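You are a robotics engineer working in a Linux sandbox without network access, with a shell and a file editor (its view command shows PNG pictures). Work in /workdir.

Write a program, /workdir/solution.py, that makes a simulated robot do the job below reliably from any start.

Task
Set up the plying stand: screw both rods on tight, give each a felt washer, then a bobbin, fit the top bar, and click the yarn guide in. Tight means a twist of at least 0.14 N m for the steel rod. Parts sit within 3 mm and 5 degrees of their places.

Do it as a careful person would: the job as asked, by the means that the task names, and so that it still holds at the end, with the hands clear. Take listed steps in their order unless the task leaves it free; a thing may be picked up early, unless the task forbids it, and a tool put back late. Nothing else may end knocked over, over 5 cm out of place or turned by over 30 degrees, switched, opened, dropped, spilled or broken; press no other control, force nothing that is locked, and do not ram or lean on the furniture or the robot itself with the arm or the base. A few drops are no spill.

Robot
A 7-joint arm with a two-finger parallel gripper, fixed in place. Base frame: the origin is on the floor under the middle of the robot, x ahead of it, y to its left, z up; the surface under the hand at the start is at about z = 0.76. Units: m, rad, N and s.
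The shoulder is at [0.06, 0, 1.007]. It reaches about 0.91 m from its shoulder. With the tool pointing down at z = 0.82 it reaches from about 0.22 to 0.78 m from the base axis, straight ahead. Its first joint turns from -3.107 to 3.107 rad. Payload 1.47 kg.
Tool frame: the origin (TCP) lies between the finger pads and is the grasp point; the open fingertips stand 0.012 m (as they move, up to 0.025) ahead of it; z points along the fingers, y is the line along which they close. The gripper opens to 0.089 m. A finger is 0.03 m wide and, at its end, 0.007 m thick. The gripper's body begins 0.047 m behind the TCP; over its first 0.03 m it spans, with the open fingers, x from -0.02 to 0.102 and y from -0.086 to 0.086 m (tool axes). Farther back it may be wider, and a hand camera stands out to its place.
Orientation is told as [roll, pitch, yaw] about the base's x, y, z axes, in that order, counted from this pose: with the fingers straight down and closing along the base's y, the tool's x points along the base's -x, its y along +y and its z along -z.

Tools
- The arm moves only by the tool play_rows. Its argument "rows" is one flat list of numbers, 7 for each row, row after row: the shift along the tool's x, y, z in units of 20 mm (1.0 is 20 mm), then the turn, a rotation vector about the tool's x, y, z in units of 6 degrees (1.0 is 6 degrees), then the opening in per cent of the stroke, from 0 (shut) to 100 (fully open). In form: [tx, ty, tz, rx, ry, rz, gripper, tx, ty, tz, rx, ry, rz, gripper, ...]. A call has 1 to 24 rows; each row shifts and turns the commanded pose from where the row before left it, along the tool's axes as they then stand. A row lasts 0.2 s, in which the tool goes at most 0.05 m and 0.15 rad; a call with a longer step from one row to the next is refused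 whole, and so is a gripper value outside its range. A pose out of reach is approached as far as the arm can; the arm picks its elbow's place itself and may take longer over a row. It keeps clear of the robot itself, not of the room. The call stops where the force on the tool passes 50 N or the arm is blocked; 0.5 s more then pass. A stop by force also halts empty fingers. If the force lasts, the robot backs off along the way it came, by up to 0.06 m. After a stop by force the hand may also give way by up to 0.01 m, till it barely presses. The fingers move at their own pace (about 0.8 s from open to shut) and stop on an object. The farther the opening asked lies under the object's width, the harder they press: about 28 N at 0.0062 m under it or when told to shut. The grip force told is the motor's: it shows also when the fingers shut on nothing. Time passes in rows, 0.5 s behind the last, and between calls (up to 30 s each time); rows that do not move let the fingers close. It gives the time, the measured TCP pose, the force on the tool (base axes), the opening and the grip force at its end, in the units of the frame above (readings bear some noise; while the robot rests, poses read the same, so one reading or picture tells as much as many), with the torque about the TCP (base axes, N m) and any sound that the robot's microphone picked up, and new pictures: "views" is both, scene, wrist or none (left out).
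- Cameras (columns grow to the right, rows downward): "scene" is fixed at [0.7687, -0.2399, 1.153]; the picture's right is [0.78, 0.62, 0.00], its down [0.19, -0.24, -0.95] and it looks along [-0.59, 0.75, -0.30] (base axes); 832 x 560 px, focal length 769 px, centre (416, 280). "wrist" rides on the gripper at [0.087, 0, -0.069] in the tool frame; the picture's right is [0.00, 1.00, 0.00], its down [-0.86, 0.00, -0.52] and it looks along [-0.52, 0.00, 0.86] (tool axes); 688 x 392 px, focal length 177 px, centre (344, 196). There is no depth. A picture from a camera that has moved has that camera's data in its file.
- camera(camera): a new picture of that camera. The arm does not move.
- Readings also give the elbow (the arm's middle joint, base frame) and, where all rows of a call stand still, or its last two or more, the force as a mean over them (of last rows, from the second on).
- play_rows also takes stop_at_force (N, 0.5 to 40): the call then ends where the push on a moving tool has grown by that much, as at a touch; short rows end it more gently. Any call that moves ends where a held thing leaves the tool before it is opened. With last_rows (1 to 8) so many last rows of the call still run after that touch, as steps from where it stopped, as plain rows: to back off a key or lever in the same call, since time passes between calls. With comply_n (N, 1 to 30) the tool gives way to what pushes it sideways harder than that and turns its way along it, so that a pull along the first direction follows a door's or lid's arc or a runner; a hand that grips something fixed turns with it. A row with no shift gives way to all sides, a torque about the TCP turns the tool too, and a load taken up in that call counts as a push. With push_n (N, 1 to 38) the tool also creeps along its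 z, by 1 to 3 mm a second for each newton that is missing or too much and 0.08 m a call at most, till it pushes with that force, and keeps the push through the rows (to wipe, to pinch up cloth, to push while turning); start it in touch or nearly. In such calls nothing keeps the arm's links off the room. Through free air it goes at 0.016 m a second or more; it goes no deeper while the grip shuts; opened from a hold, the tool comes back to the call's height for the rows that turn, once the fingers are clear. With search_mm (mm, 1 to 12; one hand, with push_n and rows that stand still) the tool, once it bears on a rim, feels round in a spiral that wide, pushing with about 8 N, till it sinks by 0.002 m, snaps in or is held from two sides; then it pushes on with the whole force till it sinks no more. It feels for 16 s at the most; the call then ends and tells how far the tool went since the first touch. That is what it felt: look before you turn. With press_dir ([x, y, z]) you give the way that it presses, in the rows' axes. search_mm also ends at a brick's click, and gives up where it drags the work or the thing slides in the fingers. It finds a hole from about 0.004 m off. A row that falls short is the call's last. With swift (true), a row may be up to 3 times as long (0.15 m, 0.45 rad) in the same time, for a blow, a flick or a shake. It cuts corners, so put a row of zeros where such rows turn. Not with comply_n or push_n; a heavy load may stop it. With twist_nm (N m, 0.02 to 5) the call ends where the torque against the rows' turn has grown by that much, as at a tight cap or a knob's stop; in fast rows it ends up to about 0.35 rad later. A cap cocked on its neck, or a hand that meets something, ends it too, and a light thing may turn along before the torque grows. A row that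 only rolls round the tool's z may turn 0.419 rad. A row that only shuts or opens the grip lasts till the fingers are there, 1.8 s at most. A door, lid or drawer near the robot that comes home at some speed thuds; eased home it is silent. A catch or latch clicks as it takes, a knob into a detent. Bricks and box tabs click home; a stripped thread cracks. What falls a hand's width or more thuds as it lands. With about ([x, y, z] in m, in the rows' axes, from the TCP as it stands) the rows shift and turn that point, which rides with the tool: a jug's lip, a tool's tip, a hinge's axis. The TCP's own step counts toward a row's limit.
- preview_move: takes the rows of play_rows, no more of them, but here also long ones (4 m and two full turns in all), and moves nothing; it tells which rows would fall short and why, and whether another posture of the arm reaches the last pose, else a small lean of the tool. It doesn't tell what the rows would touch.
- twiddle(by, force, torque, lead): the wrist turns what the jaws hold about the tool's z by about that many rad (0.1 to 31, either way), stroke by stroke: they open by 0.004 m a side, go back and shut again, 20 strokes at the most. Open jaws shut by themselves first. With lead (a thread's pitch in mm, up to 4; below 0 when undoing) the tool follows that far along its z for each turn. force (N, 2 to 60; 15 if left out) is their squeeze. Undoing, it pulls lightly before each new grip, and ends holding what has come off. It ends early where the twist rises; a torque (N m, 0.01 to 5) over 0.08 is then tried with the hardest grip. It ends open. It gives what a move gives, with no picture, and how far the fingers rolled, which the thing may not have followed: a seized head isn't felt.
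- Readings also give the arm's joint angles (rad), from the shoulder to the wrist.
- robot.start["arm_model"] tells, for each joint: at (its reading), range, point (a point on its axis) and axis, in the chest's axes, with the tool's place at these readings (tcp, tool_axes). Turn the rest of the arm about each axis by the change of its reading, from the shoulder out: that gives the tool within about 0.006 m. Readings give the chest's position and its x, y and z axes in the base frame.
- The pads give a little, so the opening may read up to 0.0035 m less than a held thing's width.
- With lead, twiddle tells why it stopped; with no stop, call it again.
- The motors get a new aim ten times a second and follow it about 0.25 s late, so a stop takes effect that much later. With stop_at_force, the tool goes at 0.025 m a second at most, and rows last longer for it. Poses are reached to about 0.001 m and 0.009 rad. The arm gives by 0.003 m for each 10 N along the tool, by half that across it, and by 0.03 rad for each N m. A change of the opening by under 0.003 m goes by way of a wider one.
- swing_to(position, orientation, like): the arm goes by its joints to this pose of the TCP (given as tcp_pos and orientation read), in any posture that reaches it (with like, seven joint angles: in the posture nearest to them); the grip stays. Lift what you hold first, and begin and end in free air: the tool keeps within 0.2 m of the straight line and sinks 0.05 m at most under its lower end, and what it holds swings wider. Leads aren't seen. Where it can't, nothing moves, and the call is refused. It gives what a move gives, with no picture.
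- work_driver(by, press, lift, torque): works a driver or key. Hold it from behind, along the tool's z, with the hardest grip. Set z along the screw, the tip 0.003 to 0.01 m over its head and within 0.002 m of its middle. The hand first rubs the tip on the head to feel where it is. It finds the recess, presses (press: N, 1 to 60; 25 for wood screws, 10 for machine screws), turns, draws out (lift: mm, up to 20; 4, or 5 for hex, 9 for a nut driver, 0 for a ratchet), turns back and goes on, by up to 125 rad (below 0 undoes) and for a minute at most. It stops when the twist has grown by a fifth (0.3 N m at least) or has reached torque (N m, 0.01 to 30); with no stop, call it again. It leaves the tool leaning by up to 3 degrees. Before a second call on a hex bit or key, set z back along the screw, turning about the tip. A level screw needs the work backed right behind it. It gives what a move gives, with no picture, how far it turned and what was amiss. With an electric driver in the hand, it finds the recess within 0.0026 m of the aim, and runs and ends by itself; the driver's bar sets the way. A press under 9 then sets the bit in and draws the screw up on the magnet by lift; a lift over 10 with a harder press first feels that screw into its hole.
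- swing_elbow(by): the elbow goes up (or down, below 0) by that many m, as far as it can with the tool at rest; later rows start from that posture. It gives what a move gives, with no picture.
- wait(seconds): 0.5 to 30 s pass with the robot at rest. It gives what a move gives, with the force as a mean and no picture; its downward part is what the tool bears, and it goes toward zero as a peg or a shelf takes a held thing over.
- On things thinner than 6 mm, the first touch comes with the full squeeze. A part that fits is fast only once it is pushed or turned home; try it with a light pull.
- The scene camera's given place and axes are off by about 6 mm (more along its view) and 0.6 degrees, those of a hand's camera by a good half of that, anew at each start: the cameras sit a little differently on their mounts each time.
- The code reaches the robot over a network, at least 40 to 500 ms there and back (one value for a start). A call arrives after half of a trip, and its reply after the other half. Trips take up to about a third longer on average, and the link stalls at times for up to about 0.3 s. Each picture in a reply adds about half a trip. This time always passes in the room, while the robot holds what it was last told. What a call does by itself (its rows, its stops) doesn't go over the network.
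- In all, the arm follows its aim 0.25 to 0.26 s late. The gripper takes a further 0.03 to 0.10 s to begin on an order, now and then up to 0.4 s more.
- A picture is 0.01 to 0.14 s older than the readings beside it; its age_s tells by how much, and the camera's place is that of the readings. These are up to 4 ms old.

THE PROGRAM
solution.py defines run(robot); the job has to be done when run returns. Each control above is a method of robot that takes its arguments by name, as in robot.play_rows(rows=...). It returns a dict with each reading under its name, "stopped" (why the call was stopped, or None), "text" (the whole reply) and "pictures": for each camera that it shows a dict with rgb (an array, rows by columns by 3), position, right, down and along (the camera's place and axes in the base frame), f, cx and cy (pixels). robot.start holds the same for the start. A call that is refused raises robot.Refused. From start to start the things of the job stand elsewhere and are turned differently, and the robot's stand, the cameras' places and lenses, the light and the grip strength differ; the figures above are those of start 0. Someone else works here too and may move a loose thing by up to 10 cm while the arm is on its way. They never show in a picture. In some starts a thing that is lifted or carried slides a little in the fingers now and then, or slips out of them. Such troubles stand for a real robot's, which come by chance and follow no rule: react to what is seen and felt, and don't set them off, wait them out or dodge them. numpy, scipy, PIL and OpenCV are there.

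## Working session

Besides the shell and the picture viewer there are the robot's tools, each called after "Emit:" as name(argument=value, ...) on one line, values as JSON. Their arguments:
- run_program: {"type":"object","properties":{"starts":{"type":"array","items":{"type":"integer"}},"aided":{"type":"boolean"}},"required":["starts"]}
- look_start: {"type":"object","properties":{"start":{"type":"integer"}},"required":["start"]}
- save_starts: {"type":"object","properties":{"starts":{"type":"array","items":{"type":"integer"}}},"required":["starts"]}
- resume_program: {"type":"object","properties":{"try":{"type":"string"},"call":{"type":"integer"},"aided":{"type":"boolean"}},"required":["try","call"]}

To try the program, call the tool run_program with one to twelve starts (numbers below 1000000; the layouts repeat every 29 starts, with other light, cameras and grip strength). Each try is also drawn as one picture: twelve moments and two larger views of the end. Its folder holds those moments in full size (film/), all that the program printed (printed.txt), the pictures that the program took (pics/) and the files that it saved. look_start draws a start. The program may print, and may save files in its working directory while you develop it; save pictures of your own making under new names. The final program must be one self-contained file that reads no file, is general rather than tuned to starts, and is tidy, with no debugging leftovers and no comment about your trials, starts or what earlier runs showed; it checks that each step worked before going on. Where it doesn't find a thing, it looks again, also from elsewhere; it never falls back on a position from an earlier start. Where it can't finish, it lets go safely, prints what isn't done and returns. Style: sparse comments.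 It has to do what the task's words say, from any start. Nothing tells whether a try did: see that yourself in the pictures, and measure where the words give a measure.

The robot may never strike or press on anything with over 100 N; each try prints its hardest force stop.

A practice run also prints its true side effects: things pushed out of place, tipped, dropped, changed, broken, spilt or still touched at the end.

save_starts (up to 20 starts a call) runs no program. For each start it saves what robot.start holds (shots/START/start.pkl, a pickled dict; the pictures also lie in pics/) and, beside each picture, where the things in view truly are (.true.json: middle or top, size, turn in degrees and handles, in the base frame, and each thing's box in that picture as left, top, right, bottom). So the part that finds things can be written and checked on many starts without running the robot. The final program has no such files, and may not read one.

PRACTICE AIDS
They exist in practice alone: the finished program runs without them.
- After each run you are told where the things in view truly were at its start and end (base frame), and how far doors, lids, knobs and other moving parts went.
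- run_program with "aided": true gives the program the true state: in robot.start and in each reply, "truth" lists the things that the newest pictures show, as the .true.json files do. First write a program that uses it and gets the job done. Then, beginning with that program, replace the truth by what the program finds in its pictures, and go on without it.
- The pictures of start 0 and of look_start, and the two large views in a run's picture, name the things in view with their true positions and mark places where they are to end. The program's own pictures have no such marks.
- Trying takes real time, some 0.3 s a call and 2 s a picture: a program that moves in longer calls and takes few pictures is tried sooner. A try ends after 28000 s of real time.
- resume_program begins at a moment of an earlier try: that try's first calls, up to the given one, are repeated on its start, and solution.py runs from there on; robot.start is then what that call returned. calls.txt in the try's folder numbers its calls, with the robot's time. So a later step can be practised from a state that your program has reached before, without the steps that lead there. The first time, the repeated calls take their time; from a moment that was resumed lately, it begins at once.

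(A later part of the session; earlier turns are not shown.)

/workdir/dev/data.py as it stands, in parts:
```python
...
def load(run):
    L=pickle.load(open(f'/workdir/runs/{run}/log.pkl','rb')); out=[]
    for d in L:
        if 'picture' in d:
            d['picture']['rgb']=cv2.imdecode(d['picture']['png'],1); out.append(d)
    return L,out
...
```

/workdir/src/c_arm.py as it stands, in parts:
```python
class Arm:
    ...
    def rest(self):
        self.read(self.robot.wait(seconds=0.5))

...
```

Emit:
run_program(starts=[236,237,238,239,240,241,242,243,244,245,246,247])

```text
start 236: the program ran to its end; ended at 664 s after 370 calls; force stops 0; side effects: none; picture: runs/039_start236/film.png
truly, at the start (base frame, m): plying stand base middle [0.435, 0.301, 0.779], turned 175.0 degrees; felt washer middle [0.597, 0.218, 0.789], turned -44.0 degrees; plying bobbin middle [0.334, 0.429, 0.81], turned 137.0 degrees; felt washer middle [0.647, 0.17, 0.789], turned -44.0 degrees; plying bobbin middle [0.469, 0.534, 0.81], turned -127.0 degrees; top bar middle [0.234, 0.589, 0.767], turned -149.0 degrees; steel rod middle [0.642, 0.258, 0.856], turned -44.0 degrees; steel rod middle [0.685, 0.217, 0.856], turned -44.0 degrees; yarn guide middle [0.581, 0.151, 0.81], turned -44.0 degrees; parts board middle [0.622, 0.194, 0.775], turned -44.0 degrees; ball winder crank middle [0.764, 0.311, 0.823], turned to 0.0 degrees (shut 0.0, open 360.0)
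truly, at the end (base frame, m): plying stand base middle [0.434, 0.3, 0.779], turned 175.0 degrees; plying bobbin middle [0.482, 0.28, 0.861], turned -127.0 degrees; plying bobbin middle [0.383, 0.288, 0.861], turned -78.0 degrees; top bar middle [0.433, 0.284, 0.931], turned 175.0 degrees; steel rod middle [0.482, 0.28, 0.867], turned -12.0 degrees; steel rod middle [0.383, 0.289, 0.867], turned 79.0 degrees; yarn guide middle [0.437, 0.336, 0.821], turned -5.0 degrees; parts board middle [0.622, 0.194, 0.775], turned -44.0 degrees; ball winder crank middle [0.764, 0.311, 0.823], turned to 0.0 degrees (shut 0.0, open 360.0)
truly, parts that move: ball winder crank turns from 0 (shut) to 360 (open) degrees: 0 at the start, 0 to 0 on the way, 0 at the end; ball winder chuck turns from 0 (shut) to 360 (open) degrees: 0 at the start, 0 to 0 on the way, 0 at the end; ball winder guide arm turns from 0 (shut) to 75 (open) degrees: 0 at the start, 0 to 0 on the way, 0 at the end
The plying stand is set up.

start 237: the program ran to its end; ended at 602 s after 295 calls; force stops 0; side effects: ply bobbin1 on the floor; picture: runs/039_start237/film.png
truly, at the start (base frame, m): plying stand base middle [0.427, 0.444, 0.779], turned 121.0 degrees; felt washer middle [0.471, 0.276, 0.789], turned -47.0 degrees; plying bobbin middle [0.187, 0.69, 0.81], turned 6.0 degrees; felt washer middle [0.518, 0.225, 0.789], turned -47.0 degrees; plying bobbin middle [0.297, 0.574, 0.81], turned -78.0 degrees; top bar middle [0.259, 0.416, 0.767], turned 112.0 degrees; steel rod middle [0.518, 0.313, 0.856], turned -47.0 degrees; steel rod middle [0.559, 0.27, 0.856], turned -47.0 degrees; yarn guide middle [0.451, 0.21, 0.81], turned -47.0 degrees; parts board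 middle [0.494, 0.251, 0.775], turned -47.0 degrees
truly, at the end (base frame, m): plying stand base middle [0.426, 0.443, 0.779], turned 121.0 degrees; felt washer middle [0.438, 0.393, 0.808], turned 49.0 degrees; plying bobbin middle [0.386, 0.478, 0.861], turned 41.0 degrees; top bar middle [0.259, 0.415, 0.767], turned 112.0 degrees; steel rod middle [0.386, 0.478, 0.867], turned -124.0 degrees; steel rod middle [0.437, 0.392, 0.867], turned 87.0 degrees; yarn guide middle [0.45, 0.209, 0.81], turned -47.0 degrees; parts board middle [0.494, 0.25, 0.775], turned -47.0 degrees
truly, parts that move: ball winder crank turns from 0 (shut) to 360 (open) degrees: 0 at the start, 0 to 0 on the way, 0 at the end; ball winder chuck turns from 0 (shut) to 360 (open) degrees: 0 at the start, 0 to 0 on the way, 0 at the end; ball winder guide arm turns from 0 (shut) to 75 (open) degrees: 0 at the start, 0 to 0 on the way, 0 at the end
Trouble with a bobbin: the bobbin has slipped.
Giving up: the bobbin is nowhere to be seen.
Not done: a bobbin, the top bar, the yarn guide

start 238: the program ran to its end; ended at 683 s after 387 calls; force stops 0; side effects: none; picture: runs/039_start238/film.png
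truly, at the start (base frame, m): plying stand base middle [0.504, 0.504, 0.779], turned 130.0 degrees; felt washer middle [0.612, 0.345, 0.789], turned -29.0 degrees; plying bobbin middle [0.394, 0.405, 0.81], turned -134.0 degrees; felt washer middle [0.672, 0.311, 0.789], turned -29.0 degrees; plying bobbin middle [0.325, 0.646, 0.81], turned 95.0 degrees; top bar middle [0.286, 0.518, 0.767], turned 135.0 degrees; steel rod middle [0.645, 0.395, 0.856], turned -29.0 degrees; steel rod middle [0.698, 0.365, 0.856], turned -29.0 degrees; yarn guide middle [0.613, 0.275, 0.81], turned -29.0 degrees
truly, at the end (base frame, m): plying stand base middle [0.504, 0.504, 0.779], turned 130.0 degrees; felt washer middle [0.523, 0.456, 0.808], turned 58.0 degrees; plying bobbin middle [0.525, 0.455, 0.861], turned 75.0 degrees; felt washer middle [0.46, 0.533, 0.808], turned -99.0 degrees; plying bobbin middle [0.46, 0.531, 0.861], turned 115.0 degrees; top bar middle [0.492, 0.493, 0.931], turned 130.0 degrees; steel rod middle [0.524, 0.455, 0.867], turned 139.0 degrees; steel rod middle [0.46, 0.532, 0.867], turned 99.0 degrees; yarn guide middle [0.532, 0.527, 0.821], turned -50.0 degrees; parts board middle [0.642, 0.328, 0.775], turned -29.0 degrees
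truly, parts that move: ball winder crank turns from 0 (shut) to 360 (open) degrees: 0 at the start, 0 to 0 on the way, 0 at the end; ball winder chuck turns from 0 (shut) to 360 (open) degrees: 0 at the start, 0 to 0 on the way, 0 at the end; ball winder guide arm turns from 0 (shut) to 75 (open) degrees: 0 at the start, 0 to 0 on the way, 0 at the end
Trouble with the top bar: the bar has been moved.
Trouble with the top bar: the bar is not in its place.
The plying stand is set up.

start 239: the program ran to its end; ended at 746 s after 403 calls; force stops 0; side effects: none; picture: runs/039_start239/film.png
truly, at the start (base frame, m): plying stand base middle [0.405, 0.324, 0.779], turned 142.0 degrees; felt washer middle [0.551, 0.179, 0.789], turned -39.0 degrees; plying bobbin middle [0.252, 0.409, 0.81], turned 14.0 degrees; felt washer middle [0.605, 0.136, 0.789], turned -39.0 degrees; plying bobbin middle [0.289, 0.577, 0.81], turned -7.0 degrees; top bar middle [0.447, 0.519, 0.767], turned 168.0 degrees; steel rod middle [0.592, 0.223, 0.856], turned -39.0 degrees; steel rod middle [0.639, 0.186, 0.856], turned -39.0 degrees; yarn guide middle [0.541, 0.111, 0.81], turned -39.0 degrees; ball winder core middle [0.474, 0.644, 0.807], turned -45.0 degrees; parts board middle [0.578, 0.158, 0.775], turned -39.0 degrees; ball winder core middle [0.573, 0.63, 0.807], turned -45.0 degrees
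truly, at the end (base frame, m): plying stand base middle [0.404, 0.323, 0.779], turned 143.0 degrees; plying bobbin middle [0.354, 0.34, 0.861], turned -176.0 degrees; plying bobbin middle [0.433, 0.28, 0.861], turned -165.0 degrees; top bar middle [0.394, 0.31, 0.931], turned -37.0 degrees; steel rod middle [0.355, 0.341, 0.867], turned 173.0 degrees; steel rod middle [0.434, 0.28, 0.867], turned 133.0 degrees; yarn guide middle [0.426, 0.352, 0.821], turned -37.0 degrees; parts board middle [0.577, 0.155, 0.775], turned -38.0 degrees; ball winder crank middle [0.728, 0.276, 0.823], turned to 0.0 degrees (shut 0.0, open 360.0)
truly, parts that move: ball winder crank turns from 0 (shut) to 360 (open) degrees: 0 at the start, 0 to 0 on the way, 0 at the end; ball winder chuck turns from 0 (shut) to 360 (open) degrees: 0 at the start, 0 to 0 on the way, 0 at the end; ball winder guide arm turns from 0 (shut) to 75 (open) degrees: 0 at the start, 0 to 0 on the way, 0 at the end
Trouble with a rod: the rod has slipped.
The plying stand is set up.

start 240: the program ran to its end; ended at 1103 s after 649 calls; force stops 0; side effects: none; picture: runs/039_start240/film.png
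truly, at the start (base frame, m): plying stand base middle [0.349, 0.378, 0.779], turned -42.0 degrees; felt washer middle [0.48, 0.259, 0.789], turned -64.0 degrees; plying bobbin middle [0.243, 0.326, 0.81], turned 36.0 degrees; felt washer middle [0.51, 0.197, 0.789], turned -64.0 degrees; plying bobbin middle [0.402, 0.533, 0.81], turned -26.0 degrees; top bar middle [0.102, 0.548, 0.767], turned -166.0 degrees; steel rod middle [0.536, 0.282, 0.856], turned -64.0 degrees; steel rod middle [0.562, 0.228, 0.856], turned -64.0 degrees; yarn guide middle [0.441, 0.202, 0.81], turned -64.0 degrees; ball winder core middle [0.403, 0.714, 0.807], turned -45.0 degrees
truly, at the end (base frame, m): plying stand base middle [0.348, 0.377, 0.779], turned -42.0 degrees; felt washer middle [0.321, 0.422, 0.808], turned -29.0 degrees; plying bobbin middle [0.321, 0.423, 0.861], turned 14.0 degrees; felt washer middle [0.397, 0.356, 0.808], turned -64.0 degrees; plying bobbin middle [0.396, 0.356, 0.861], turned 14.0 degrees; top bar middle [0.358, 0.389, 0.931], turned 139.0 degrees; steel rod middle [0.396, 0.356, 0.867], turned 6.0 degrees; steel rod middle [0.321, 0.422, 0.867], turned 19.0 degrees; yarn guide middle [0.324, 0.35, 0.821], turned -42.0 degrees; parts board middle [0.495, 0.228, 0.775], turned -64.0 degrees; ball winder crank middle [0.657, 0.347, 0.823], turned to 0.0 degrees (shut 0.0, open 360.0)
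truly, parts that move: ball winder crank turns from 0 (shut) to 360 (open) degrees: 0 at the start, 0 to 0 on the way, 0 at the end; ball winder guide arm turns from 0 (shut) to 75 (open) degrees: 0 at the start, 0 to 0 on the way, 0 at the end; ball winder chuck turns from 0 (shut) to 360 (open) degrees: 0 at the start, 0 to 0 on the way, 0 at the end
The plying stand is set up.

start 241: the program ran to its end; ended at 588 s after 342 calls; force stops 0; side effects: none; picture: runs/039_start241/film.png
truly, at the start (base frame, m): plying stand base middle [0.389, 0.458, 0.779], turned 28.0 degrees; felt washer middle [0.504, 0.204, 0.789], turned -51.0 degrees; plying bobbin middle [0.204, 0.393, 0.81], turned 92.0 degrees; felt washer middle [0.548, 0.151, 0.789], turned -51.0 degrees; plying bobbin middle [0.319, 0.281, 0.81], turned 7.0 degrees; top bar middle [0.131, 0.545, 0.767], turned -42.0 degrees; steel rod middle [0.553, 0.239, 0.856], turned -51.0 degrees; steel rod middle [0.591, 0.192, 0.856], turned -51.0 degrees; yarn guide middle [0.479, 0.14, 0.81], turned -51.0 degrees; parts board middle [0.526, 0.178, 0.775], turned -51.0 degrees
truly, at the end (base frame, m): plying stand base middle [0.389, 0.457, 0.779], turned 28.0 degrees; plying bobbin middle [0.337, 0.447, 0.861], turned -105.0 degrees; plying bobbin middle [0.425, 0.495, 0.861], turned -177.0 degrees; top bar middle [0.382, 0.471, 0.931], turned 28.0 degrees; steel rod middle [0.425, 0.495, 0.867], turned 4.0 degrees; steel rod middle [0.337, 0.448, 0.867], turned 21.0 degrees; yarn guide middle [0.406, 0.425, 0.821], turned -152.0 degrees; parts board middle [0.526, 0.178, 0.775], turned -51.0 degrees; ball winder crank middle [0.693, 0.311, 0.823], turned to 0.0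 degrees (shut 0.0, open 360.0)
truly, parts that move: ball winder crank turns from 0 (shut) to 360 (open) degrees: 0 at the start, 0 to 0 on the way, 0 at the end; ball winder chuck turns from 0 (shut) to 360 (open) degrees: 0 at the start, 0 to 0 on the way, 0 at the end; ball winder guide arm turns from 0 (shut) to 75 (open) degrees: 0 at the start, 0 to 0 on the way, 0 at the end
The plying stand is set up.

start 242: the program ran to its end; ended at 741 s after 353 calls; force stops 0; side effects: none; picture: runs/039_start242/film.png
truly, at the start (base frame, m): plying stand base middle [0.484, 0.455, 0.779], turned -118.0 degrees; felt washer middle [0.603, 0.38, 0.789], turned -51.0 degrees; plying bobbin middle [0.211, 0.611, 0.81], turned 163.0 degrees; felt washer middle [0.646, 0.326, 0.789], turned -51.0 degrees; plying bobbin middle [0.33, 0.521, 0.81], turned 42.0 degrees; top bar middle [0.289, 0.663, 0.767], turned 124.0 degrees; steel rod middle [0.652, 0.414, 0.856], turned -51.0 degrees; steel rod middle [0.69, 0.367, 0.856], turned -51.0 degrees; yarn guide middle [0.578, 0.315, 0.81], turned -51.0 degrees; parts board middle [0.624, 0.353, 0.775], turned -51.0 degrees
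truly, at the end (base frame, m): plying stand base middle [0.484, 0.455, 0.779], turned -118.0 degrees; plying bobbin middle [0.475, 0.404, 0.861], turned 101.0 degrees; plying bobbin middle [0.522, 0.492, 0.861], turned 125.0 degrees; top bar middle [0.498, 0.448, 0.931], turned 62.0 degrees; steel rod middle [0.522, 0.492, 0.867], turned 93.0 degrees; steel rod middle [0.475, 0.403, 0.867], turned 91.0 degrees; yarn guide middle [0.452, 0.472, 0.821], turned 53.0 degrees; parts board middle [0.624, 0.353, 0.775], turned -51.0 degrees
truly, parts that move: ball winder crank turns from 0 (shut) to 360 (open) degrees: 0 at the start, 0 to 0 on the way, 0 at the end; ball winder chuck turns from 0 (shut) to 360 (open) degrees: 0 at the start, 0 to 0 on the way, 0 at the end; ball winder guide arm turns from 0 (shut) to 75 (open) degrees: 0 at the start, 0 to 0 on the way, 0 at the end
The plying stand is set up.

start 243: the program ran to its end; ended at 1084 s after 478 calls; force stops 0; side effects: none; picture: runs/039_start243/film.png
truly, at the start (base frame, m): plying stand base middle [0.55, 0.472, 0.779], turned -44.0 degrees; felt washer middle [0.677, 0.305, 0.789], turned -43.0 degrees; plying bobbin middle [0.37, 0.514, 0.81], turned 127.0 degrees; felt washer middle [0.727, 0.258, 0.789], turned -43.0 degrees; plying bobbin middle [0.416, 0.605, 0.81], turned 105.0 degrees; top bar middle [0.425, 0.359, 0.767], turned -162.0 degrees; steel rod middle [0.721, 0.346, 0.856], turned -43.0 degrees; steel rod middle [0.765, 0.305, 0.856], turned -43.0 degrees; yarn guide middle [0.661, 0.238, 0.81], turned -43.0 degrees
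truly, at the end (base frame, m): plying stand base middle [0.551, 0.472, 0.779], turned -44.0 degrees; plying bobbin middle [0.598, 0.449, 0.861], turned 48.0 degrees; plying bobbin middle [0.525, 0.518, 0.861], turned 19.0 degrees; top bar middle [0.562, 0.484, 0.931], turned 136.0 degrees; steel rod middle [0.598, 0.449, 0.867], turned 57.0 degrees; steel rod middle [0.525, 0.518, 0.867], turned 52.0 degrees; yarn guide middle [0.526, 0.446, 0.821], turned -44.0 degrees; parts board middle [0.702, 0.282, 0.775], turned -43.0 degrees
truly, parts that move: ball winder crank turns from 0 (shut) to 360 (open) degrees: 0 at the start, 0 to 0 on the way, 0 at the end; ball winder chuck turns from 0 (shut) to 360 (open) degrees: 0 at the start, 0 to 0 on the way, 0 at the end; ball winder guide arm turns from 0 (shut) to 75 (open) degrees: 0 at the start, 0 to 0 on the way, 0 at the end
Trouble with a bobbin: the bobbin has slipped.
Trouble with a bobbin: the bobbin has slipped.
The plying stand is set up.

start 244: the program ran to its end; ended at 653 s after 363 calls; force stops 0; side effects: none; picture: runs/039_start244/film.png
truly, at the start (base frame, m): plying stand base middle [0.489, 0.41, 0.779], turned 39.0 degrees; felt washer middle [0.58, 0.309, 0.789], turned -46.0 degrees; plying bobbin middle [0.364, 0.523, 0.81], turned -37.0 degrees; felt washer middle [0.628, 0.259, 0.789], turned -46.0 degrees; plying bobbin middle [0.283, 0.636, 0.81], turned 72.0 degrees; top bar middle [0.199, 0.557, 0.767], turned 165.0 degrees; steel rod middle [0.627, 0.347, 0.856], turned -46.0 degrees; steel rod middle [0.668, 0.304, 0.856], turned -46.0 degrees; yarn guide middle [0.561, 0.242, 0.81], turned -46.0 degrees
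truly, at the end (base frame, m): plying stand base middle [0.489, 0.41, 0.779], turned 39.0 degrees; felt washer middle [0.518, 0.454, 0.808], turned -116.0 degrees; plying bobbin middle [0.44, 0.39, 0.861], turned -66.0 degrees; felt washer middle [0.44, 0.39, 0.808], turned 68.0 degrees; plying bobbin middle [0.518, 0.453, 0.861], turned 56.0 degrees; top bar middle [0.479, 0.423, 0.931], turned 39.0 degrees; steel rod middle [0.518, 0.453, 0.867], turned 157.0 degrees; steel rod middle [0.44, 0.39, 0.867], turned 127.0 degrees; yarn guide middle [0.512, 0.382, 0.821], turned -141.0 degrees; parts board middle [0.604, 0.284, 0.775], turned -46.0 degrees
truly, parts that move: ball winder crank turns from 0 (shut) to 360 (open) degrees: 0 at the start, 0 to 0 on the way, 0 at the end; ball winder chuck turns from 0 (shut) to 360 (open) degrees: 0 at the start, 0 to 0 on the way, 0 at the end; ball winder guide arm turns from 0 (shut) to 75 (open) degrees: 0 at the start, 0 to 0 on the way, 0 at the end
The plying stand is set up.

start 245: the program ran to its end; ended at 671 s after 350 calls; force stops 0; side effects: none; picture: runs/039_start245/film.png
truly, at the start (base frame, m): plying stand base middle [0.486, 0.448, 0.779], turned 42.0 degrees; felt washer middle [0.594, 0.352, 0.789], turned -75.0 degrees; plying bobbin middle [0.356, 0.548, 0.81], turned 126.0 degrees; felt washer middle [0.611, 0.285, 0.789], turned -75.0 degrees; plying bobbin middle [0.22, 0.628, 0.81], turned 46.0 degrees; top bar middle [0.513, 0.667, 0.767], turned -132.0 degrees; steel rod middle [0.653, 0.363, 0.856], turned -75.0 degrees; steel rod middle [0.668, 0.305, 0.856], turned -75.0 degrees; yarn guide middle [0.545, 0.303, 0.81], turned -75.0 degrees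; parts board middle [0.603, 0.319, 0.775], turned -75.0 degrees
truly, at the end (base frame, m): plying stand base middle [0.483, 0.447, 0.779], turned 43.0 degrees; plying bobbin middle [0.509, 0.492, 0.861], turned -149.0 degrees; plying bobbin middle [0.436, 0.425, 0.861], turned -146.0 degrees; top bar middle [0.472, 0.458, 0.931], turned -137.0 degrees; steel rod middle [0.435, 0.424, 0.867], turned -39.0 degrees; steel rod middle [0.509, 0.492, 0.867], turned 29.0 degrees; yarn guide middle [0.507, 0.42, 0.821], turned -138.0 degrees; parts board middle [0.603, 0.319, 0.775], turned -75.0 degrees
truly, parts that move: ball winder crank turns from 0 (shut) to 360 (open) degrees: 0 at the start, 0 to 0 on the way, 0 at the end; ball winder chuck turns from 0 (shut) to 360 (open) degrees: 0 at the start, 0 to 0 on the way, 0 at the end; ball winder guide arm turns from 0 (shut) to 75 (open) degrees: 0 at the start, 0 to 0 on the way, 0 at the end
The plying stand is set up.

start 246: the program ran to its end; ended at 629 s after 334 calls; force stops 0; side effects: none; picture: runs/039_start246/film.png
truly, at the start (base frame, m): plying stand base middle [0.431, 0.299, 0.779], turned 52.0 degrees; felt washer middle [0.53, 0.208, 0.789], turned -28.0 degrees; plying bobbin middle [0.295, 0.356, 0.81], turned -39.0 degrees; felt washer middle [0.591, 0.176, 0.789], turned -28.0 degrees; plying bobbin middle [0.331, 0.509, 0.81], turned -25.0 degrees; top bar middle [0.182, 0.447, 0.767], turned 172.0 degrees; steel rod middle [0.562, 0.259, 0.856], turned -28.0 degrees; steel rod middle [0.615, 0.231, 0.856], turned -28.0 degrees; yarn guide middle [0.532, 0.139, 0.81], turned -28.0 degrees; parts board middle [0.561, 0.192, 0.775], turned -28.0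 degrees
truly, at the end (base frame, m): plying stand base middle [0.43, 0.299, 0.779], turned 52.0 degrees; felt washer middle [0.386, 0.271, 0.808], turned 124.0 degrees; plying bobbin middle [0.386, 0.27, 0.861], turned 158.0 degrees; plying bobbin middle [0.449, 0.349, 0.861], turned 101.0 degrees; top bar middle [0.418, 0.309, 0.931], turned 51.0 degrees; steel rod middle [0.386, 0.27, 0.867], turned -143.0 degrees; steel rod middle [0.448, 0.348, 0.867], turned -129.0 degrees; yarn guide middle [0.458, 0.277, 0.821], turned -128.0 degrees; parts board middle [0.561, 0.192, 0.775], turned -28.0 degrees; ball winder crank middle [0.728, 0.276, 0.823], turned to 0.0 degrees (shut 0.0, open 360.0); ball winder core middle [0.474, 0.644, 0.807], turned -45.0 degrees
truly, parts that move: ball winder crank turns from 0 (shut) to 360 (open) degrees: 0 at the start, 0 to 0 on the way, 0 at the end; ball winder chuck turns from 0 (shut) to 360 (open) degrees: 0 at the start, 0 to 0 on the way, 0 at the end; ball winder guide arm turns from 0 (shut) to 75 (open) degrees: 0 at the start, 0 to 0 on the way, 0 at the end
The plying stand is set up.

start 247: the program ran to its end; ended at 682 s after 352 calls; force stops 0; side effects: none; picture: runs/039_start247/film.png
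truly, at the start (base frame, m): plying stand base middle [0.492, 0.474, 0.779], turned -47.0 degrees; felt washer middle [0.558, 0.304, 0.789], turned -63.0 degrees; plying bobbin middle [0.314, 0.565, 0.81], turned 14.0 degrees; felt washer middle [0.59, 0.243, 0.789], turned -63.0 degrees; plying bobbin middle [0.244, 0.659, 0.81], turned 44.0 degrees; top bar middle [0.391, 0.66, 0.767], turned 157.0 degrees; steel rod middle [0.613, 0.327, 0.856], turned -63.0 degrees; steel rod middle [0.641, 0.274, 0.856], turned -63.0 degrees; yarn guide middle [0.52, 0.246, 0.81], turned -63.0 degrees
truly, at the end (base frame, m): plying stand base middle [0.49, 0.473, 0.779], turned -47.0 degrees; plying bobbin middle [0.536, 0.449, 0.861], turned 52.0 degrees; plying bobbin middle [0.468, 0.521, 0.861], turned -33.0 degrees; top bar middle [0.502, 0.484, 0.931], turned 133.0 degrees; steel rod middle [0.468, 0.521, 0.867], turned -157.0 degrees; steel rod middle [0.536, 0.448, 0.867], turned -163.0 degrees; yarn guide middle [0.464, 0.449, 0.821], turned -47.0 degrees; parts board middle [0.574, 0.273, 0.775], turned -63.0 degrees
truly, parts that move: ball winder crank turns from 0 (shut) to 360 (open) degrees: 0 at the start, 0 to 0 on the way, 0 at the end; ball winder chuck turns from 0 (shut) to 360 (open) degrees: 0 at the start, 0 to 0 on the way, 0 at the end; ball winder guide arm turns from 0 (shut) to 75 (open) degrees: 0 at the start, 0 to 0 on the way, 0 at the end
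Trouble with a bobbin: the bobbin has been moved.
The plying stand is set up.
```

```bash
cd /workdir; grep -n -B22 -A4 "has slipped" runs/039_start237/trace.txt | cut -c1-230; echo; grep -B28 -A25 "not in its place" runs/039_start238/trace.txt | cut -c1-230
```

```text
289-257 lower>descend>shift t492 [0.3875, 0.4784, 0.923] [-0.018, 0.009, -0.512] F [-3.0, -3.4, -0.9] 0.01 gap 0.0575 q 0.469 1.607 -1.525 stopped in row 3: the force on the tool changed by as much as was aske
290-258 lower>descend>shift t494 [0.3871, 0.4786, 0.905] [-0.014, 0.007, -0.508] F [-3.5, -0.9, 0.1] -0.03 gap 0.0575 q 0.466 1.642 -1.52 stopped in row 5: the force on the tool changed by as much as was aske
291-259 lower>descend>shift t495 [0.3871, 0.4786, 0.905] [-0.014, 0.007, -0.51] F [-3.3, -1.4, 0.2] 0.0 gap 0.0575 q 0.466 1.642 -1.518 stopped in row 1: the force on the tool changed by as much as was aske
292-260 fit_round>release>grip t496 [0.3879, 0.4782, 0.905] [-0.014, 0.007, -0.51] F [0.2, 0.0, 0.4] -0.01 gap 0.0763 q 0.466 1.641 -1.52
293-261 fit_round>check_seat>look camera
294-   ##    base 0.70 bobbin 0.80 rod 0.00 washer 0.00
295-262 lift>reach_round>travel t499 [0.388, 0.4787, 0.9988] [-0.012, 0.007, -0.508] F [-0.5, -1.2, -0.7] -0.01 gap 0.0763 q 0.49 1.452 -1.546
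296-263 lift>reach_round>travel t503 [0.1864, 0.6952, 0.9095] [0.0, 0.213, -1.752] F [0.5, -0.2, 1.0] 0.0 gap 0.0763 q 0.302 1.223 0.126
297-264 travel>settle>swing t504 [0.1874, 0.6948, 0.9081] [0.0, 0.212, -1.752] F [0.9, 0.7, 0.7] -0.01 gap 0.0763 q 0.302 1.225 0.122
298-265 lift>reach_round>look camera
299-   ##    bobbin 0.92
300-266 reach_round>settle>swing t506 [0.1872, 0.6948, 0.9081] [0.0, 0.212, -1.752] F [0.1, 0.6, 0.0] -0.02 gap 0.0763 q 0.302 1.225 0.122
301-267 reach_round>descend>shift t509 [0.1874, 0.6949, 0.8569] [0.0, 0.212, -1.752] F [-0.1, 0.0, -1.1] -0.03 gap 0.0763 q 0.29 1.288 0.138
302-268 lift>reach_round>look camera
303-   ##    bobbin 0.80
304-269 lift>reach_round>shift t510 [0.1867, 0.6941, 0.8549] [0.0, 0.209, -1.752] F [-0.7, -0.4, -0.7] -0.03 gap 0.0763 q 0.29 1.295 0.14
305-270 lift>shut>grip t512 [0.1868, 0.6941, 0.8557] [0.002, 0.211, -1.752] F [-0.6, -0.4, 1.5] -0.01 gap 0.0573 q 0.288 1.297 0.14
306-271 pick>lift>shift t514 [0.187, 0.6951, 0.8852] [0.0, 0.211, -1.752] F [1.0, 0.0, -0.7] 0.01 gap 0.0573 q 0.298 1.258 0.131
307-272 pick>lift>look camera
308-   ##    bobbinH 0.88 moved [-0.8 -0.1 -0. ]
309-273 insert>present>travel t517 [0.1721, 0.6115, 1.0751] [0.0, 0.211, -1.752] F [0.0, -0.6, -0.5] 0.02 gap 0.0573 q 0.36 1.36 0.08
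310-274 insert>present>travel t520 [0.3378, 0.5071, 1.0766] [0.004, 0.213, -3.011] F [0.6, -0.2, 0.3] 0.0 gap 0.0 q 0.124 1.443 1.066 heard: thud stopped in row 13: the held thing left the tool; the commanded pose is
311:   ## Trouble with a bobbin: the bobbin has slipped.
312-275 put_back>let_go>grip t522 [0.3378, 0.5073, 1.0762] [0.002, 0.211, -3.007] F [-0.2, 0.0, -0.6] -0.02 gap 0.0748 q 0.124 1.445 1.061 heard: thud, thud
313-276 recover>survey>swing t526 [0.4158, 0.3512, 1.1] [-0.001, 0.349, -1.147] F [-0.9, 0.7, -0.8] -0.02 gap 0.0748 q 0.058 1.714 -1.433
314-277 recover>survey camera
315-278 recover>survey>swing t529 [0.3185, 0.3922, 1.1001] [0.005, 0.351, -2.15] F [0.4, 0.4, -0.4] 0.01 gap 0.0748 q 0.033 2.087 -0.009

   ##    base 0.53 bar 0.95
306 reach_round>settle>swing t554 [0.2909, 0.4436, 0.8263] [-0.002, 0.176, 2.332] F [0.4, 0.0, -0.9] 0.04 gap 0.0357 q 0.005 2.037 2.112
307 reach_round>descend>shift t556 [0.2898, 0.4416, 0.7897] [-0.002, 0.176, 2.332] F [0.4, -1.0, 0.2] 0.01 gap 0.0357 q -0.002 2.059 2.135
308 lift>reach_round>look camera
   ##    base 0.42 bar 0.91
309 lift>reach_round>shift t558 [0.2898, 0.4436, 0.79] [-0.002, 0.176, 2.332] F [-0.5, 0.1, 0.0] -0.02 gap 0.0357 q 0.0 2.054 2.135
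310 lift>shut>grip t559 [0.2898, 0.4436, 0.7899] [-0.002, 0.176, 2.332] F [-0.1, -0.5, -0.6] 0.02 gap 0.022 q 0.0 2.054 2.135
311 pick>lift>shift t560 [0.2896, 0.4434, 0.8197] [-0.002, 0.176, 2.332] F [0.0, 0.1, -0.8] 0.03 gap 0.022 q 0.007 2.04 2.117
312 pick>lift>look camera
   ##    base 0.50 barH 0.95 moved [ 0.2 -0.3  0.2]
313 insert>present>travel t564 [0.2911, 0.4423, 1.0101] [0.0, 0.176, 2.332] F [-0.5, 0.5, -0.4] 0.0 gap 0.022 q 0.038 1.758 2.023
314 insert>present>travel t569 [0.476, 0.4932, 1.0104] [-0.004, 0.182, -1.114] F [0.3, -0.2, -0.6] -0.01 gap 0.022 q 0.223 1.152 -1.187
315 insert>present>travel t570 [0.4933, 0.4939, 1.0102] [0.002, 0.182, -0.875] F [0.1, 0.0, -0.5] 0.0 gap 0.022 q 0.258 0.946 -1.422
316 insert>present>travel t571 [0.4933, 0.4924, 1.0101] [-0.005, 0.175, -0.871] F [0.8, 0.3, 0.0] 0.0 gap 0.022 q 0.257 0.93 -1.426
317 travel>settle>swing t571 [0.4934, 0.4925, 1.0104] [-0.005, 0.175, -0.871] F [-0.7, -0.8, 0.1] 0.0 gap 0.022 q 0.257 0.932 -1.426
318 insert>present>look camera
   ##    base 0.81 barH 0.60 moved [-0.2  0.6 -0.5]
319 present>settle>swing t573 [0.4929, 0.4924, 1.0108] [0.001, 0.175, -0.869] F [-0.3, -0.2, 0.4] 0.01 gap 0.022 q 0.257 0.956 -1.428
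320 present>descend>shift t575 [0.4918, 0.4922, 0.9818] [0.003, 0.175, -0.869] F [-0.2, 0.7, 0.5] 0.01 gap 0.022 q 0.26 1.079 -1.436
321 insert>present>shift t576 [0.4916, 0.4919, 0.983] [0.003, 0.175, -0.869] F [0.3, 0.2, 0.0] -0.01 gap 0.022 q 0.26 1.075 -1.435
322 insert>present>look camera
   ##    base 0.78 barH 0.60 moved [-0.3  0.1  0.1]
323 present>settle>swing t578 [0.492, 0.4926, 0.9782] [0.003, 0.175, -0.869] F [0.0, -0.1, 0.0] -0.02 gap 0.022 q 0.26 1.086 -1.436
324 lower>descend>shift t580 [0.4915, 0.4927, 0.9542] [0.003, 0.175, -0.869] F [-0.6, 0.0, 0.0] -0.02 gap 0.022 q 0.262 1.154 -1.442 stopped in row 6: the force on the tool changed by as much as was aske
325 lower>descend>shift t581 [0.4916, 0.4927, 0.9542] [0.005, 0.174, -0.869] F [-0.8, -0.6, 4.9] 0.0 gap 0.022 q 0.264 1.155 -1.442
326 fit_bar>release>grip t582 [0.4921, 0.4925, 0.9511] [0.005, 0.174, -0.86] F [-1.5, 0.0, 0.4] -0.03 gap 0.0362 q 0.264 1.161 -1.452
327 fit_bar>check_seat>look camera
   ##    base 0.77 bar 0.33
   ## Trouble with the top bar: the bar is not in its place.
328 recover>survey>travel t585 [0.4929, 0.4926, 1.0079] [0.005, 0.174, -0.86] F [0.5, 0.4, -0.8] 0.01 gap 0.0362 q 0.271 0.967 -1.433
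329 recover>survey>travel t587 [0.1632, 0.5116, 1.1003] [-0.004, 0.346, -1.775] F [-0.3, 0.5, 0.1] 0.0 gap 0.0362 q 0.438 1.909 -0.054
330 survey>travel>raise_elbow t588 [0.164, 0.5119, 1.1] [-0.003, 0.344, -1.774] F [0.6, -0.3, 0.5] 0.0 gap 0.0362 q 0.438 1.908 -0.058 out of reach, approached as far as the arm can: row 1
331 travel>settle>swing t589 [0.1637, 0.5101, 1.1001] [0.002, 0.353, -1.772] F [0.4, -0.3, -0.3] -0.01 gap 0.0362 q 0.436 1.923 -0.059
332 recover>survey>swing t590 [0.1628, 0.5103, 1.1] [0.002, 0.351, -1.772] F [0.0, -0.3, -0.4] 0.02 gap 0.0362 q 0.049 1.923 -0.003
333 recover>survey camera
334 recover>survey>swing t593 [0.4568, 0.4229, 1.1003] [0.004, 0.347, -2.323] F [-0.7, -0.6, -0.5] 0.01 gap 0.0362 q -0.176 1.689 -0.009
335 recover>survey camera
336 recover>survey>swing t594 [0.562, 0.1313, 1.1006] [0.0, 0.351, -2.885] F [0.3, 0.6, -0.2] -0.01 gap 0.0362 q -0.012 1.927 0.0
337 recover>survey camera
338 lift>reach_round>travel t612 [0.4912, 0.4925, 0.9889] [0.106, 0.002, -0.867] F [0.3, 0.0, 0.2] 0.0 gap 0.0362 q 0.325 1.22 -1.314
339 travel>settle>swing t614 [0.4906, 0.4916, 0.9871] [0.105, 0.004, -0.869] F [-1.1, -0.4, 0.1] 0.0 gap 0.0362 q 0.325 1.227 -1.314
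340 lift>reach_round>look camera
   ##    base 0.73 bar 0.36
341 reach_round>settle>swing t616 [0.4904, 0.4915, 0.9874] [0.105, 0.004, -0.869] F [0.5, 0.4, 0.8] -0.01 gap 0.0362 q 0.325 1.229 -1.314
342 reach_round>descend>shift t619 [0.4921, 0.4909, 0.951] [0.105, 0.004, -0.869] F [-0.6, 0.5, -0.5] -0.02 gap 0.0362 q 0.323 1.316 -1.307
343 lift>reach_round>look camera
   ##    base 0.74 bar 0.55
344 lift>reach_round>shift t622 [0.4906, 0.4925, 0.9511] [0.105, 0.004, -0.869] F [0.2, 0.3, 0.3] -0.01 gap 0.0362 q 0.323 1.316 -1.304
345 lift>shut>grip t623 [0.4903, 0.4925, 0.951] [0.105, 0.004, -0.869] F [-0.7, -0.3, 0.9] 0.0 gap 0.0219 q 0.323 1.316 -1.304
346 pick>lift>shift t624 [0.4906, 0.4917, 0.9815] [0.105, 0.004, -0.869] F [0.4, -1.0, -0.2] -0.01 gap 0.0219 q 0.328 1.243 -1.312
347 pick>lift>look camera
   ##    base 0.76 barH 0.74 moved [-0.2  0.5 -0.3]
348 insert>present>travel t626 [0.4914, 0.4913, 1.0084] [0.106, 0.004, -0.869] F [-0.1, 0.6, 0.5] -0.02 gap 0.0219 q 0.33 1.164 -1.319
349 insert>present>travel t632 [0.4926, 0.494, 1.0083] [0.012, 0.009, 2.626] F [-1.4, 0.2, -1.1] -0.01 gap 0.0219 q -0.096 0.831 1.344
```

View /workdir/runs/039_start237/film.png

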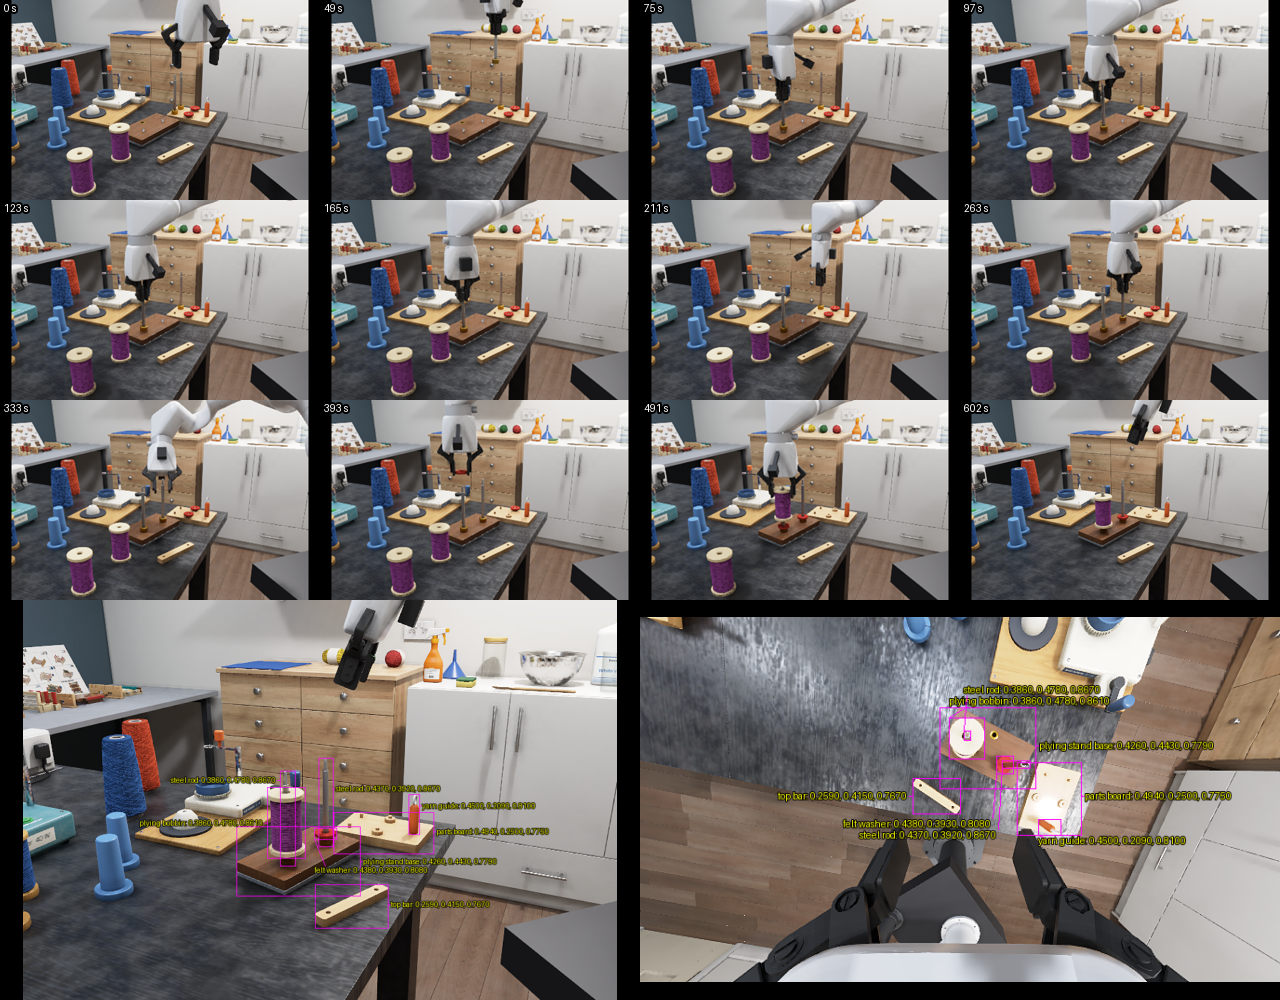

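```bash
cd /workdir; grep -B9 -A1 "has slipped" runs/039_start243/trace.txt | cut -c1-230; echo; awk '{print $2}' runs/039_start240/trace.txt | sed 's/>[a-z_]*$//' | sort | uniq -c | sort -rn | head -12; echo; for f in runs/0[23]*/trace.txt; do grep -A1 "fit_bar>check_seat>look" $f | grep -o "bar [0-9.]*" | head -1; done | sort | awk '{printf $2" "}'; echo; for f in runs/0[23]*/trace.txt; do grep -A1 "fit_round>check_seat>look" $f | grep -o "bobbin [0-9.]*" ; done | sort | awk '{printf $2" "}' | cut -c1-300;  echo; for f in runs/0[23]*/trace.txt; do grep -A1 "fit_round>check_seat>look" $f | grep -v bobbin | grep -o "washer [0-9.]*" ; done | sort | awk '{printf $2" "}' | cut -c1-300
```

```text
349 reach_round>settle>swing t813 [0.4222, 0.6063, 0.9097] [-0.007, 0.349, -2.978] F [-0.6, -0.3, 1.2] 0.0 gap 0.076 q -0.25 1.25 1.005
350 reach_round>descend>shift t816 [0.4234, 0.6063, 0.8571] [0.0, 0.344, -2.976] F [-0.6, 0.0, 0.1] -0.01 gap 0.076 q -0.243 1.293 1.026
351 lift>reach_round>look camera
   ##    base 0.80 bobbin 0.75
352 lift>shut>grip t819 [0.4232, 0.6063, 0.8575] [0.002, 0.344, -2.976] F [-0.3, 0.4, -0.5] -0.01 gap 0.0571 q -0.244 1.292 1.026
353 pick>lift>shift t821 [0.4227, 0.6059, 0.8882] [0.001, 0.346, -2.976] F [0.0, -0.9, 0.2] 0.01 gap 0.0577 q -0.243 1.265 1.014
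354 pick>lift>look camera
   ##    base 0.79 bobbinH 0.12 moved [-0.7 -0.  -0.4]
355 insert>present>travel t824 [0.4222, 0.6067, 0.8899] [-0.002, 0.345, -2.976] F [-0.1, 0.8, 1.2] 0.01 gap 0.0001 q -0.241 1.267 1.016 stopped in row 1: the held thing left the tool; the commanded pose is 
   ## Trouble with a bobbin: the bobbin has slipped.
356 put_back>let_go>grip t826 [0.4225, 0.6064, 0.8883] [0.0, 0.345, -2.976] F [-0.2, 0.7, 0.3] 0.01 gap 0.0755 q -0.241 1.267 1.016
--
369 reach_round>settle>swing t867 [0.425, 0.6095, 0.9098] [-0.002, 0.353, -1.33] F [-0.9, 0.9, 0.2] 0.01 gap 0.0755 q 0.281 1.257 -0.897
370 reach_round>descend>shift t870 [0.4251, 0.6088, 0.8573] [-0.002, 0.353, -1.33] F [-0.3, -0.6, -1.1] 0.0 gap 0.0755 q 0.283 1.319 -0.92
371 lift>reach_round>look camera
   ##    base 0.09 bobbin 0.84
372 lift>shut>grip t873 [0.4248, 0.6087, 0.8576] [-0.002, 0.351, -1.33] F [0.6, 0.1, 2.7] -0.01 gap 0.0576 q 0.283 1.319 -0.918
373 pick>lift>shift t875 [0.4247, 0.6085, 0.887] [0.0, 0.349, -1.33] F [-0.9, 0.6, -1.2] 0.02 gap 0.0576 q 0.286 1.293 -0.902
374 pick>lift>look camera
   ##    base 0.00 bobbinH 0.84 moved [-0.5  1.  -0. ]
375 insert>present>travel t878 [0.4255, 0.6086, 1.0773] [0.002, 0.349, -1.33] F [0.0, -0.5, 0.5] 0.0 gap 0.0 q 0.29 0.632 -0.798 heard: thud stopped in row 5: the held thing left the tool; the commanded pose is 
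   ## Trouble with a bobbin: the bobbin has slipped.
376 put_back>let_go>grip t880 [0.4249, 0.6088, 1.0778] [0.002, 0.349, -1.33] F [0.2, -0.4, -0.1] 0.01 gap 0.076 q 0.29 0.63 -0.796

    320 fit_rod>tighten
     42 fit_rod>run_down
     38 lift>reach_round
     36 insert>present
     36 base
     19 travel>settle
     16 present>settle
     16 pick>lift
     15 tighten>shut
     15 lower>descend
     14 tighten>settle
     14 run_down>shut

0.33 0.47 0.47 0.47 0.48 0.49 0.51 0.51 0.51 0.52 0.52 0.52 0.53 0.53 0.53 0.54 0.54 0.55 0.55 0.55 0.55 0.56 0.56 0.57 0.57 0.58 0.58 0.59 0.60 0.60 0.61 0.61 0.61 0.61 0.61 0.61 0.62 0.62 0.62 0.62 0.62 0.63 0.63 0.64 0.64 0.64 0.64 0.65 0.65 0.65 0.65 0.65 0.66 0.66 0.66 0.67 0.67 0.67 0.67 0.67 0.67 0.68 0.68 0.68 0.68 0.69 0.70 0.70 0.70 0.70 0.71 0.71 0.74 
0.61 0.63 0.64 0.65 0.66 0.67 0.68 0.68 0.68 0.69 0.69 0.70 0.70 0.70 0.70 0.71 0.71 0.71 0.72 0.72 0.72 0.72 0.72 0.72 0.72 0.72 0.72 0.72 0.72 0.73 0.73 0.74 0.74 0.74 0.74 0.74 0.74 0.74 0.75 0.75 0.75 0.75 0.75 0.75 0.75 0.75 0.75 0.75 0.75 0.76 0.76 0.76 0.76 0.76 0.76 0.76 0.76 0.76 0.77 0.77 

0.81 0.85 0.87 0.87 0.87 0.88 0.88 0.88 0.88 0.88 0.88 0.88 0.88 0.88 0.88 0.88 0.88 0.88 0.88 0.88 0.89 0.89 0.89 0.89 0.89 0.89 0.89 0.89 0.89 0.89 0.89 0.89 0.89 0.89 0.89 0.89 0.89 0.89 0.90 0.90 0.90 0.90 0.90 0.90 0.90 0.90 0.90 0.90 0.90 0.90 0.90 0.90 0.90 0.90 0.90 0.90 0.90 0.90 0.90 0.90 
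```

```bash
cd /workdir; export OMP_NUM_THREADS=1; cat > dev/tight2.py <<'EOF'
"""The twists at rest in tighten, from the logged estimates (works unaided)."""
import sys,pickle,glob,numpy as np
for run in sorted(sum([glob.glob(f'/workdir/runs/{p}*') for p in sys.argv[1:] if p!='-v'],[])):
    L=pickle.load(open(run+'/log.pkl','rb')); rods=[]; rest=[]; last=-9; st=None
    for d in L:
        if 'after' in d: st=d['after']
        if 'tighten' not in d['stack'] or 'tcp_pos' not in d or 'reach_round' in d['stack']:
            if 'tighten' in d['stack'] and (not rods or rods[-1]): rods.append([])
            continue
        base=st[2][1][1]; P=[base[:3,:3]@(x,.016,0)+base[:3,3] for x in (.05,-.05)]
        c=min(P,key=lambda p:np.linalg.norm((p-d['tcp_pos'])[:2]))
        tw=d['ft_torque'][2]+np.cross((d['tcp_pos']-c)*[1,1,0],d['ft_force'])[2]
        if 'rest' in d['stack']: rest.append(tw); continue
        if rest: rods[-1].append(round(100*np.mean(rest))); rest=[]
        if 'shut' in d['stack']: rods[-1].append('|%.0fN'%d['gripper_force'])
        if 'sweep' in d['stack'] and d['finger_gap']<.03: rest=[tw]
    print(run[14:],[(max(x for x in r if not isinstance(x,str)),sum(isinstance(x,str) for x in r),r[0]) for r in rods if r])
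    if '-v' in sys.argv:
        for r in rods: print('   ',*r)
EOF
python3 dev/tight2.py 039; python3 dev/tight2.py -v 039_start240
```

```text
039_start236 [(19, 1, '|28N'), (21, 2, '|28N')]
039_start237 [(22, 1, '|28N'), (17, 1, '|28N')]
039_start238 [(18, 1, '|27N'), (19, 1, '|28N')]
039_start239 [(21, 1, '|28N'), (17, 1, '|28N')]
039_start240 [(19, 7, '|23N'), (16, 8, '|23N')]
039_start241 [(20, 1, '|28N'), (18, 1, '|27N')]
039_start242 [(16, 1, '|27N'), (17, 1, '|28N')]
039_start243 [(18, 2, '|28N'), (19, 2, '|28N')]
039_start244 [(21, 1, '|28N'), (18, 1, '|28N')]
039_start245 [(20, 1, '|24N'), (19, 1, '|24N')]
039_start246 [(18, 1, '|21N'), (19, 1, '|21N')]
039_start247 [(21, 1, '|28N'), (20, 1, '|28N')]
039_start240 [(19, 7, '|23N'), (16, 8, '|23N')]
    |23N 3 12 13 13 12 8 8 12 12 |22N 10 11 1 12 16 6 10 4 10 |23N 14 12 9 8 15 11 9 10 8 |22N 12 9 11 6 16 15 12 12 9 |22N 11 15 9 -2 11 14 11 10 6 |23N 14 12 4 3 9 15 7 11 1 |23N 13 11 8 5 9 19
    |23N 5 9 11 12 4 10 11 12 11 |23N 11 8 12 12 12 4 6 16 12 |23N 11 6 12 14 11 11 4 11 10 |23N 4 7 11 14 11 7 5 12 7 |22N 9 9 8 15 10 11 4 13 11 |23N 12 7 10 12 9 8 2 12 14 |23N 11 2 6 15 12 13 3 12 16 |23N 9 0 3 12 7 7 8 12 12
```

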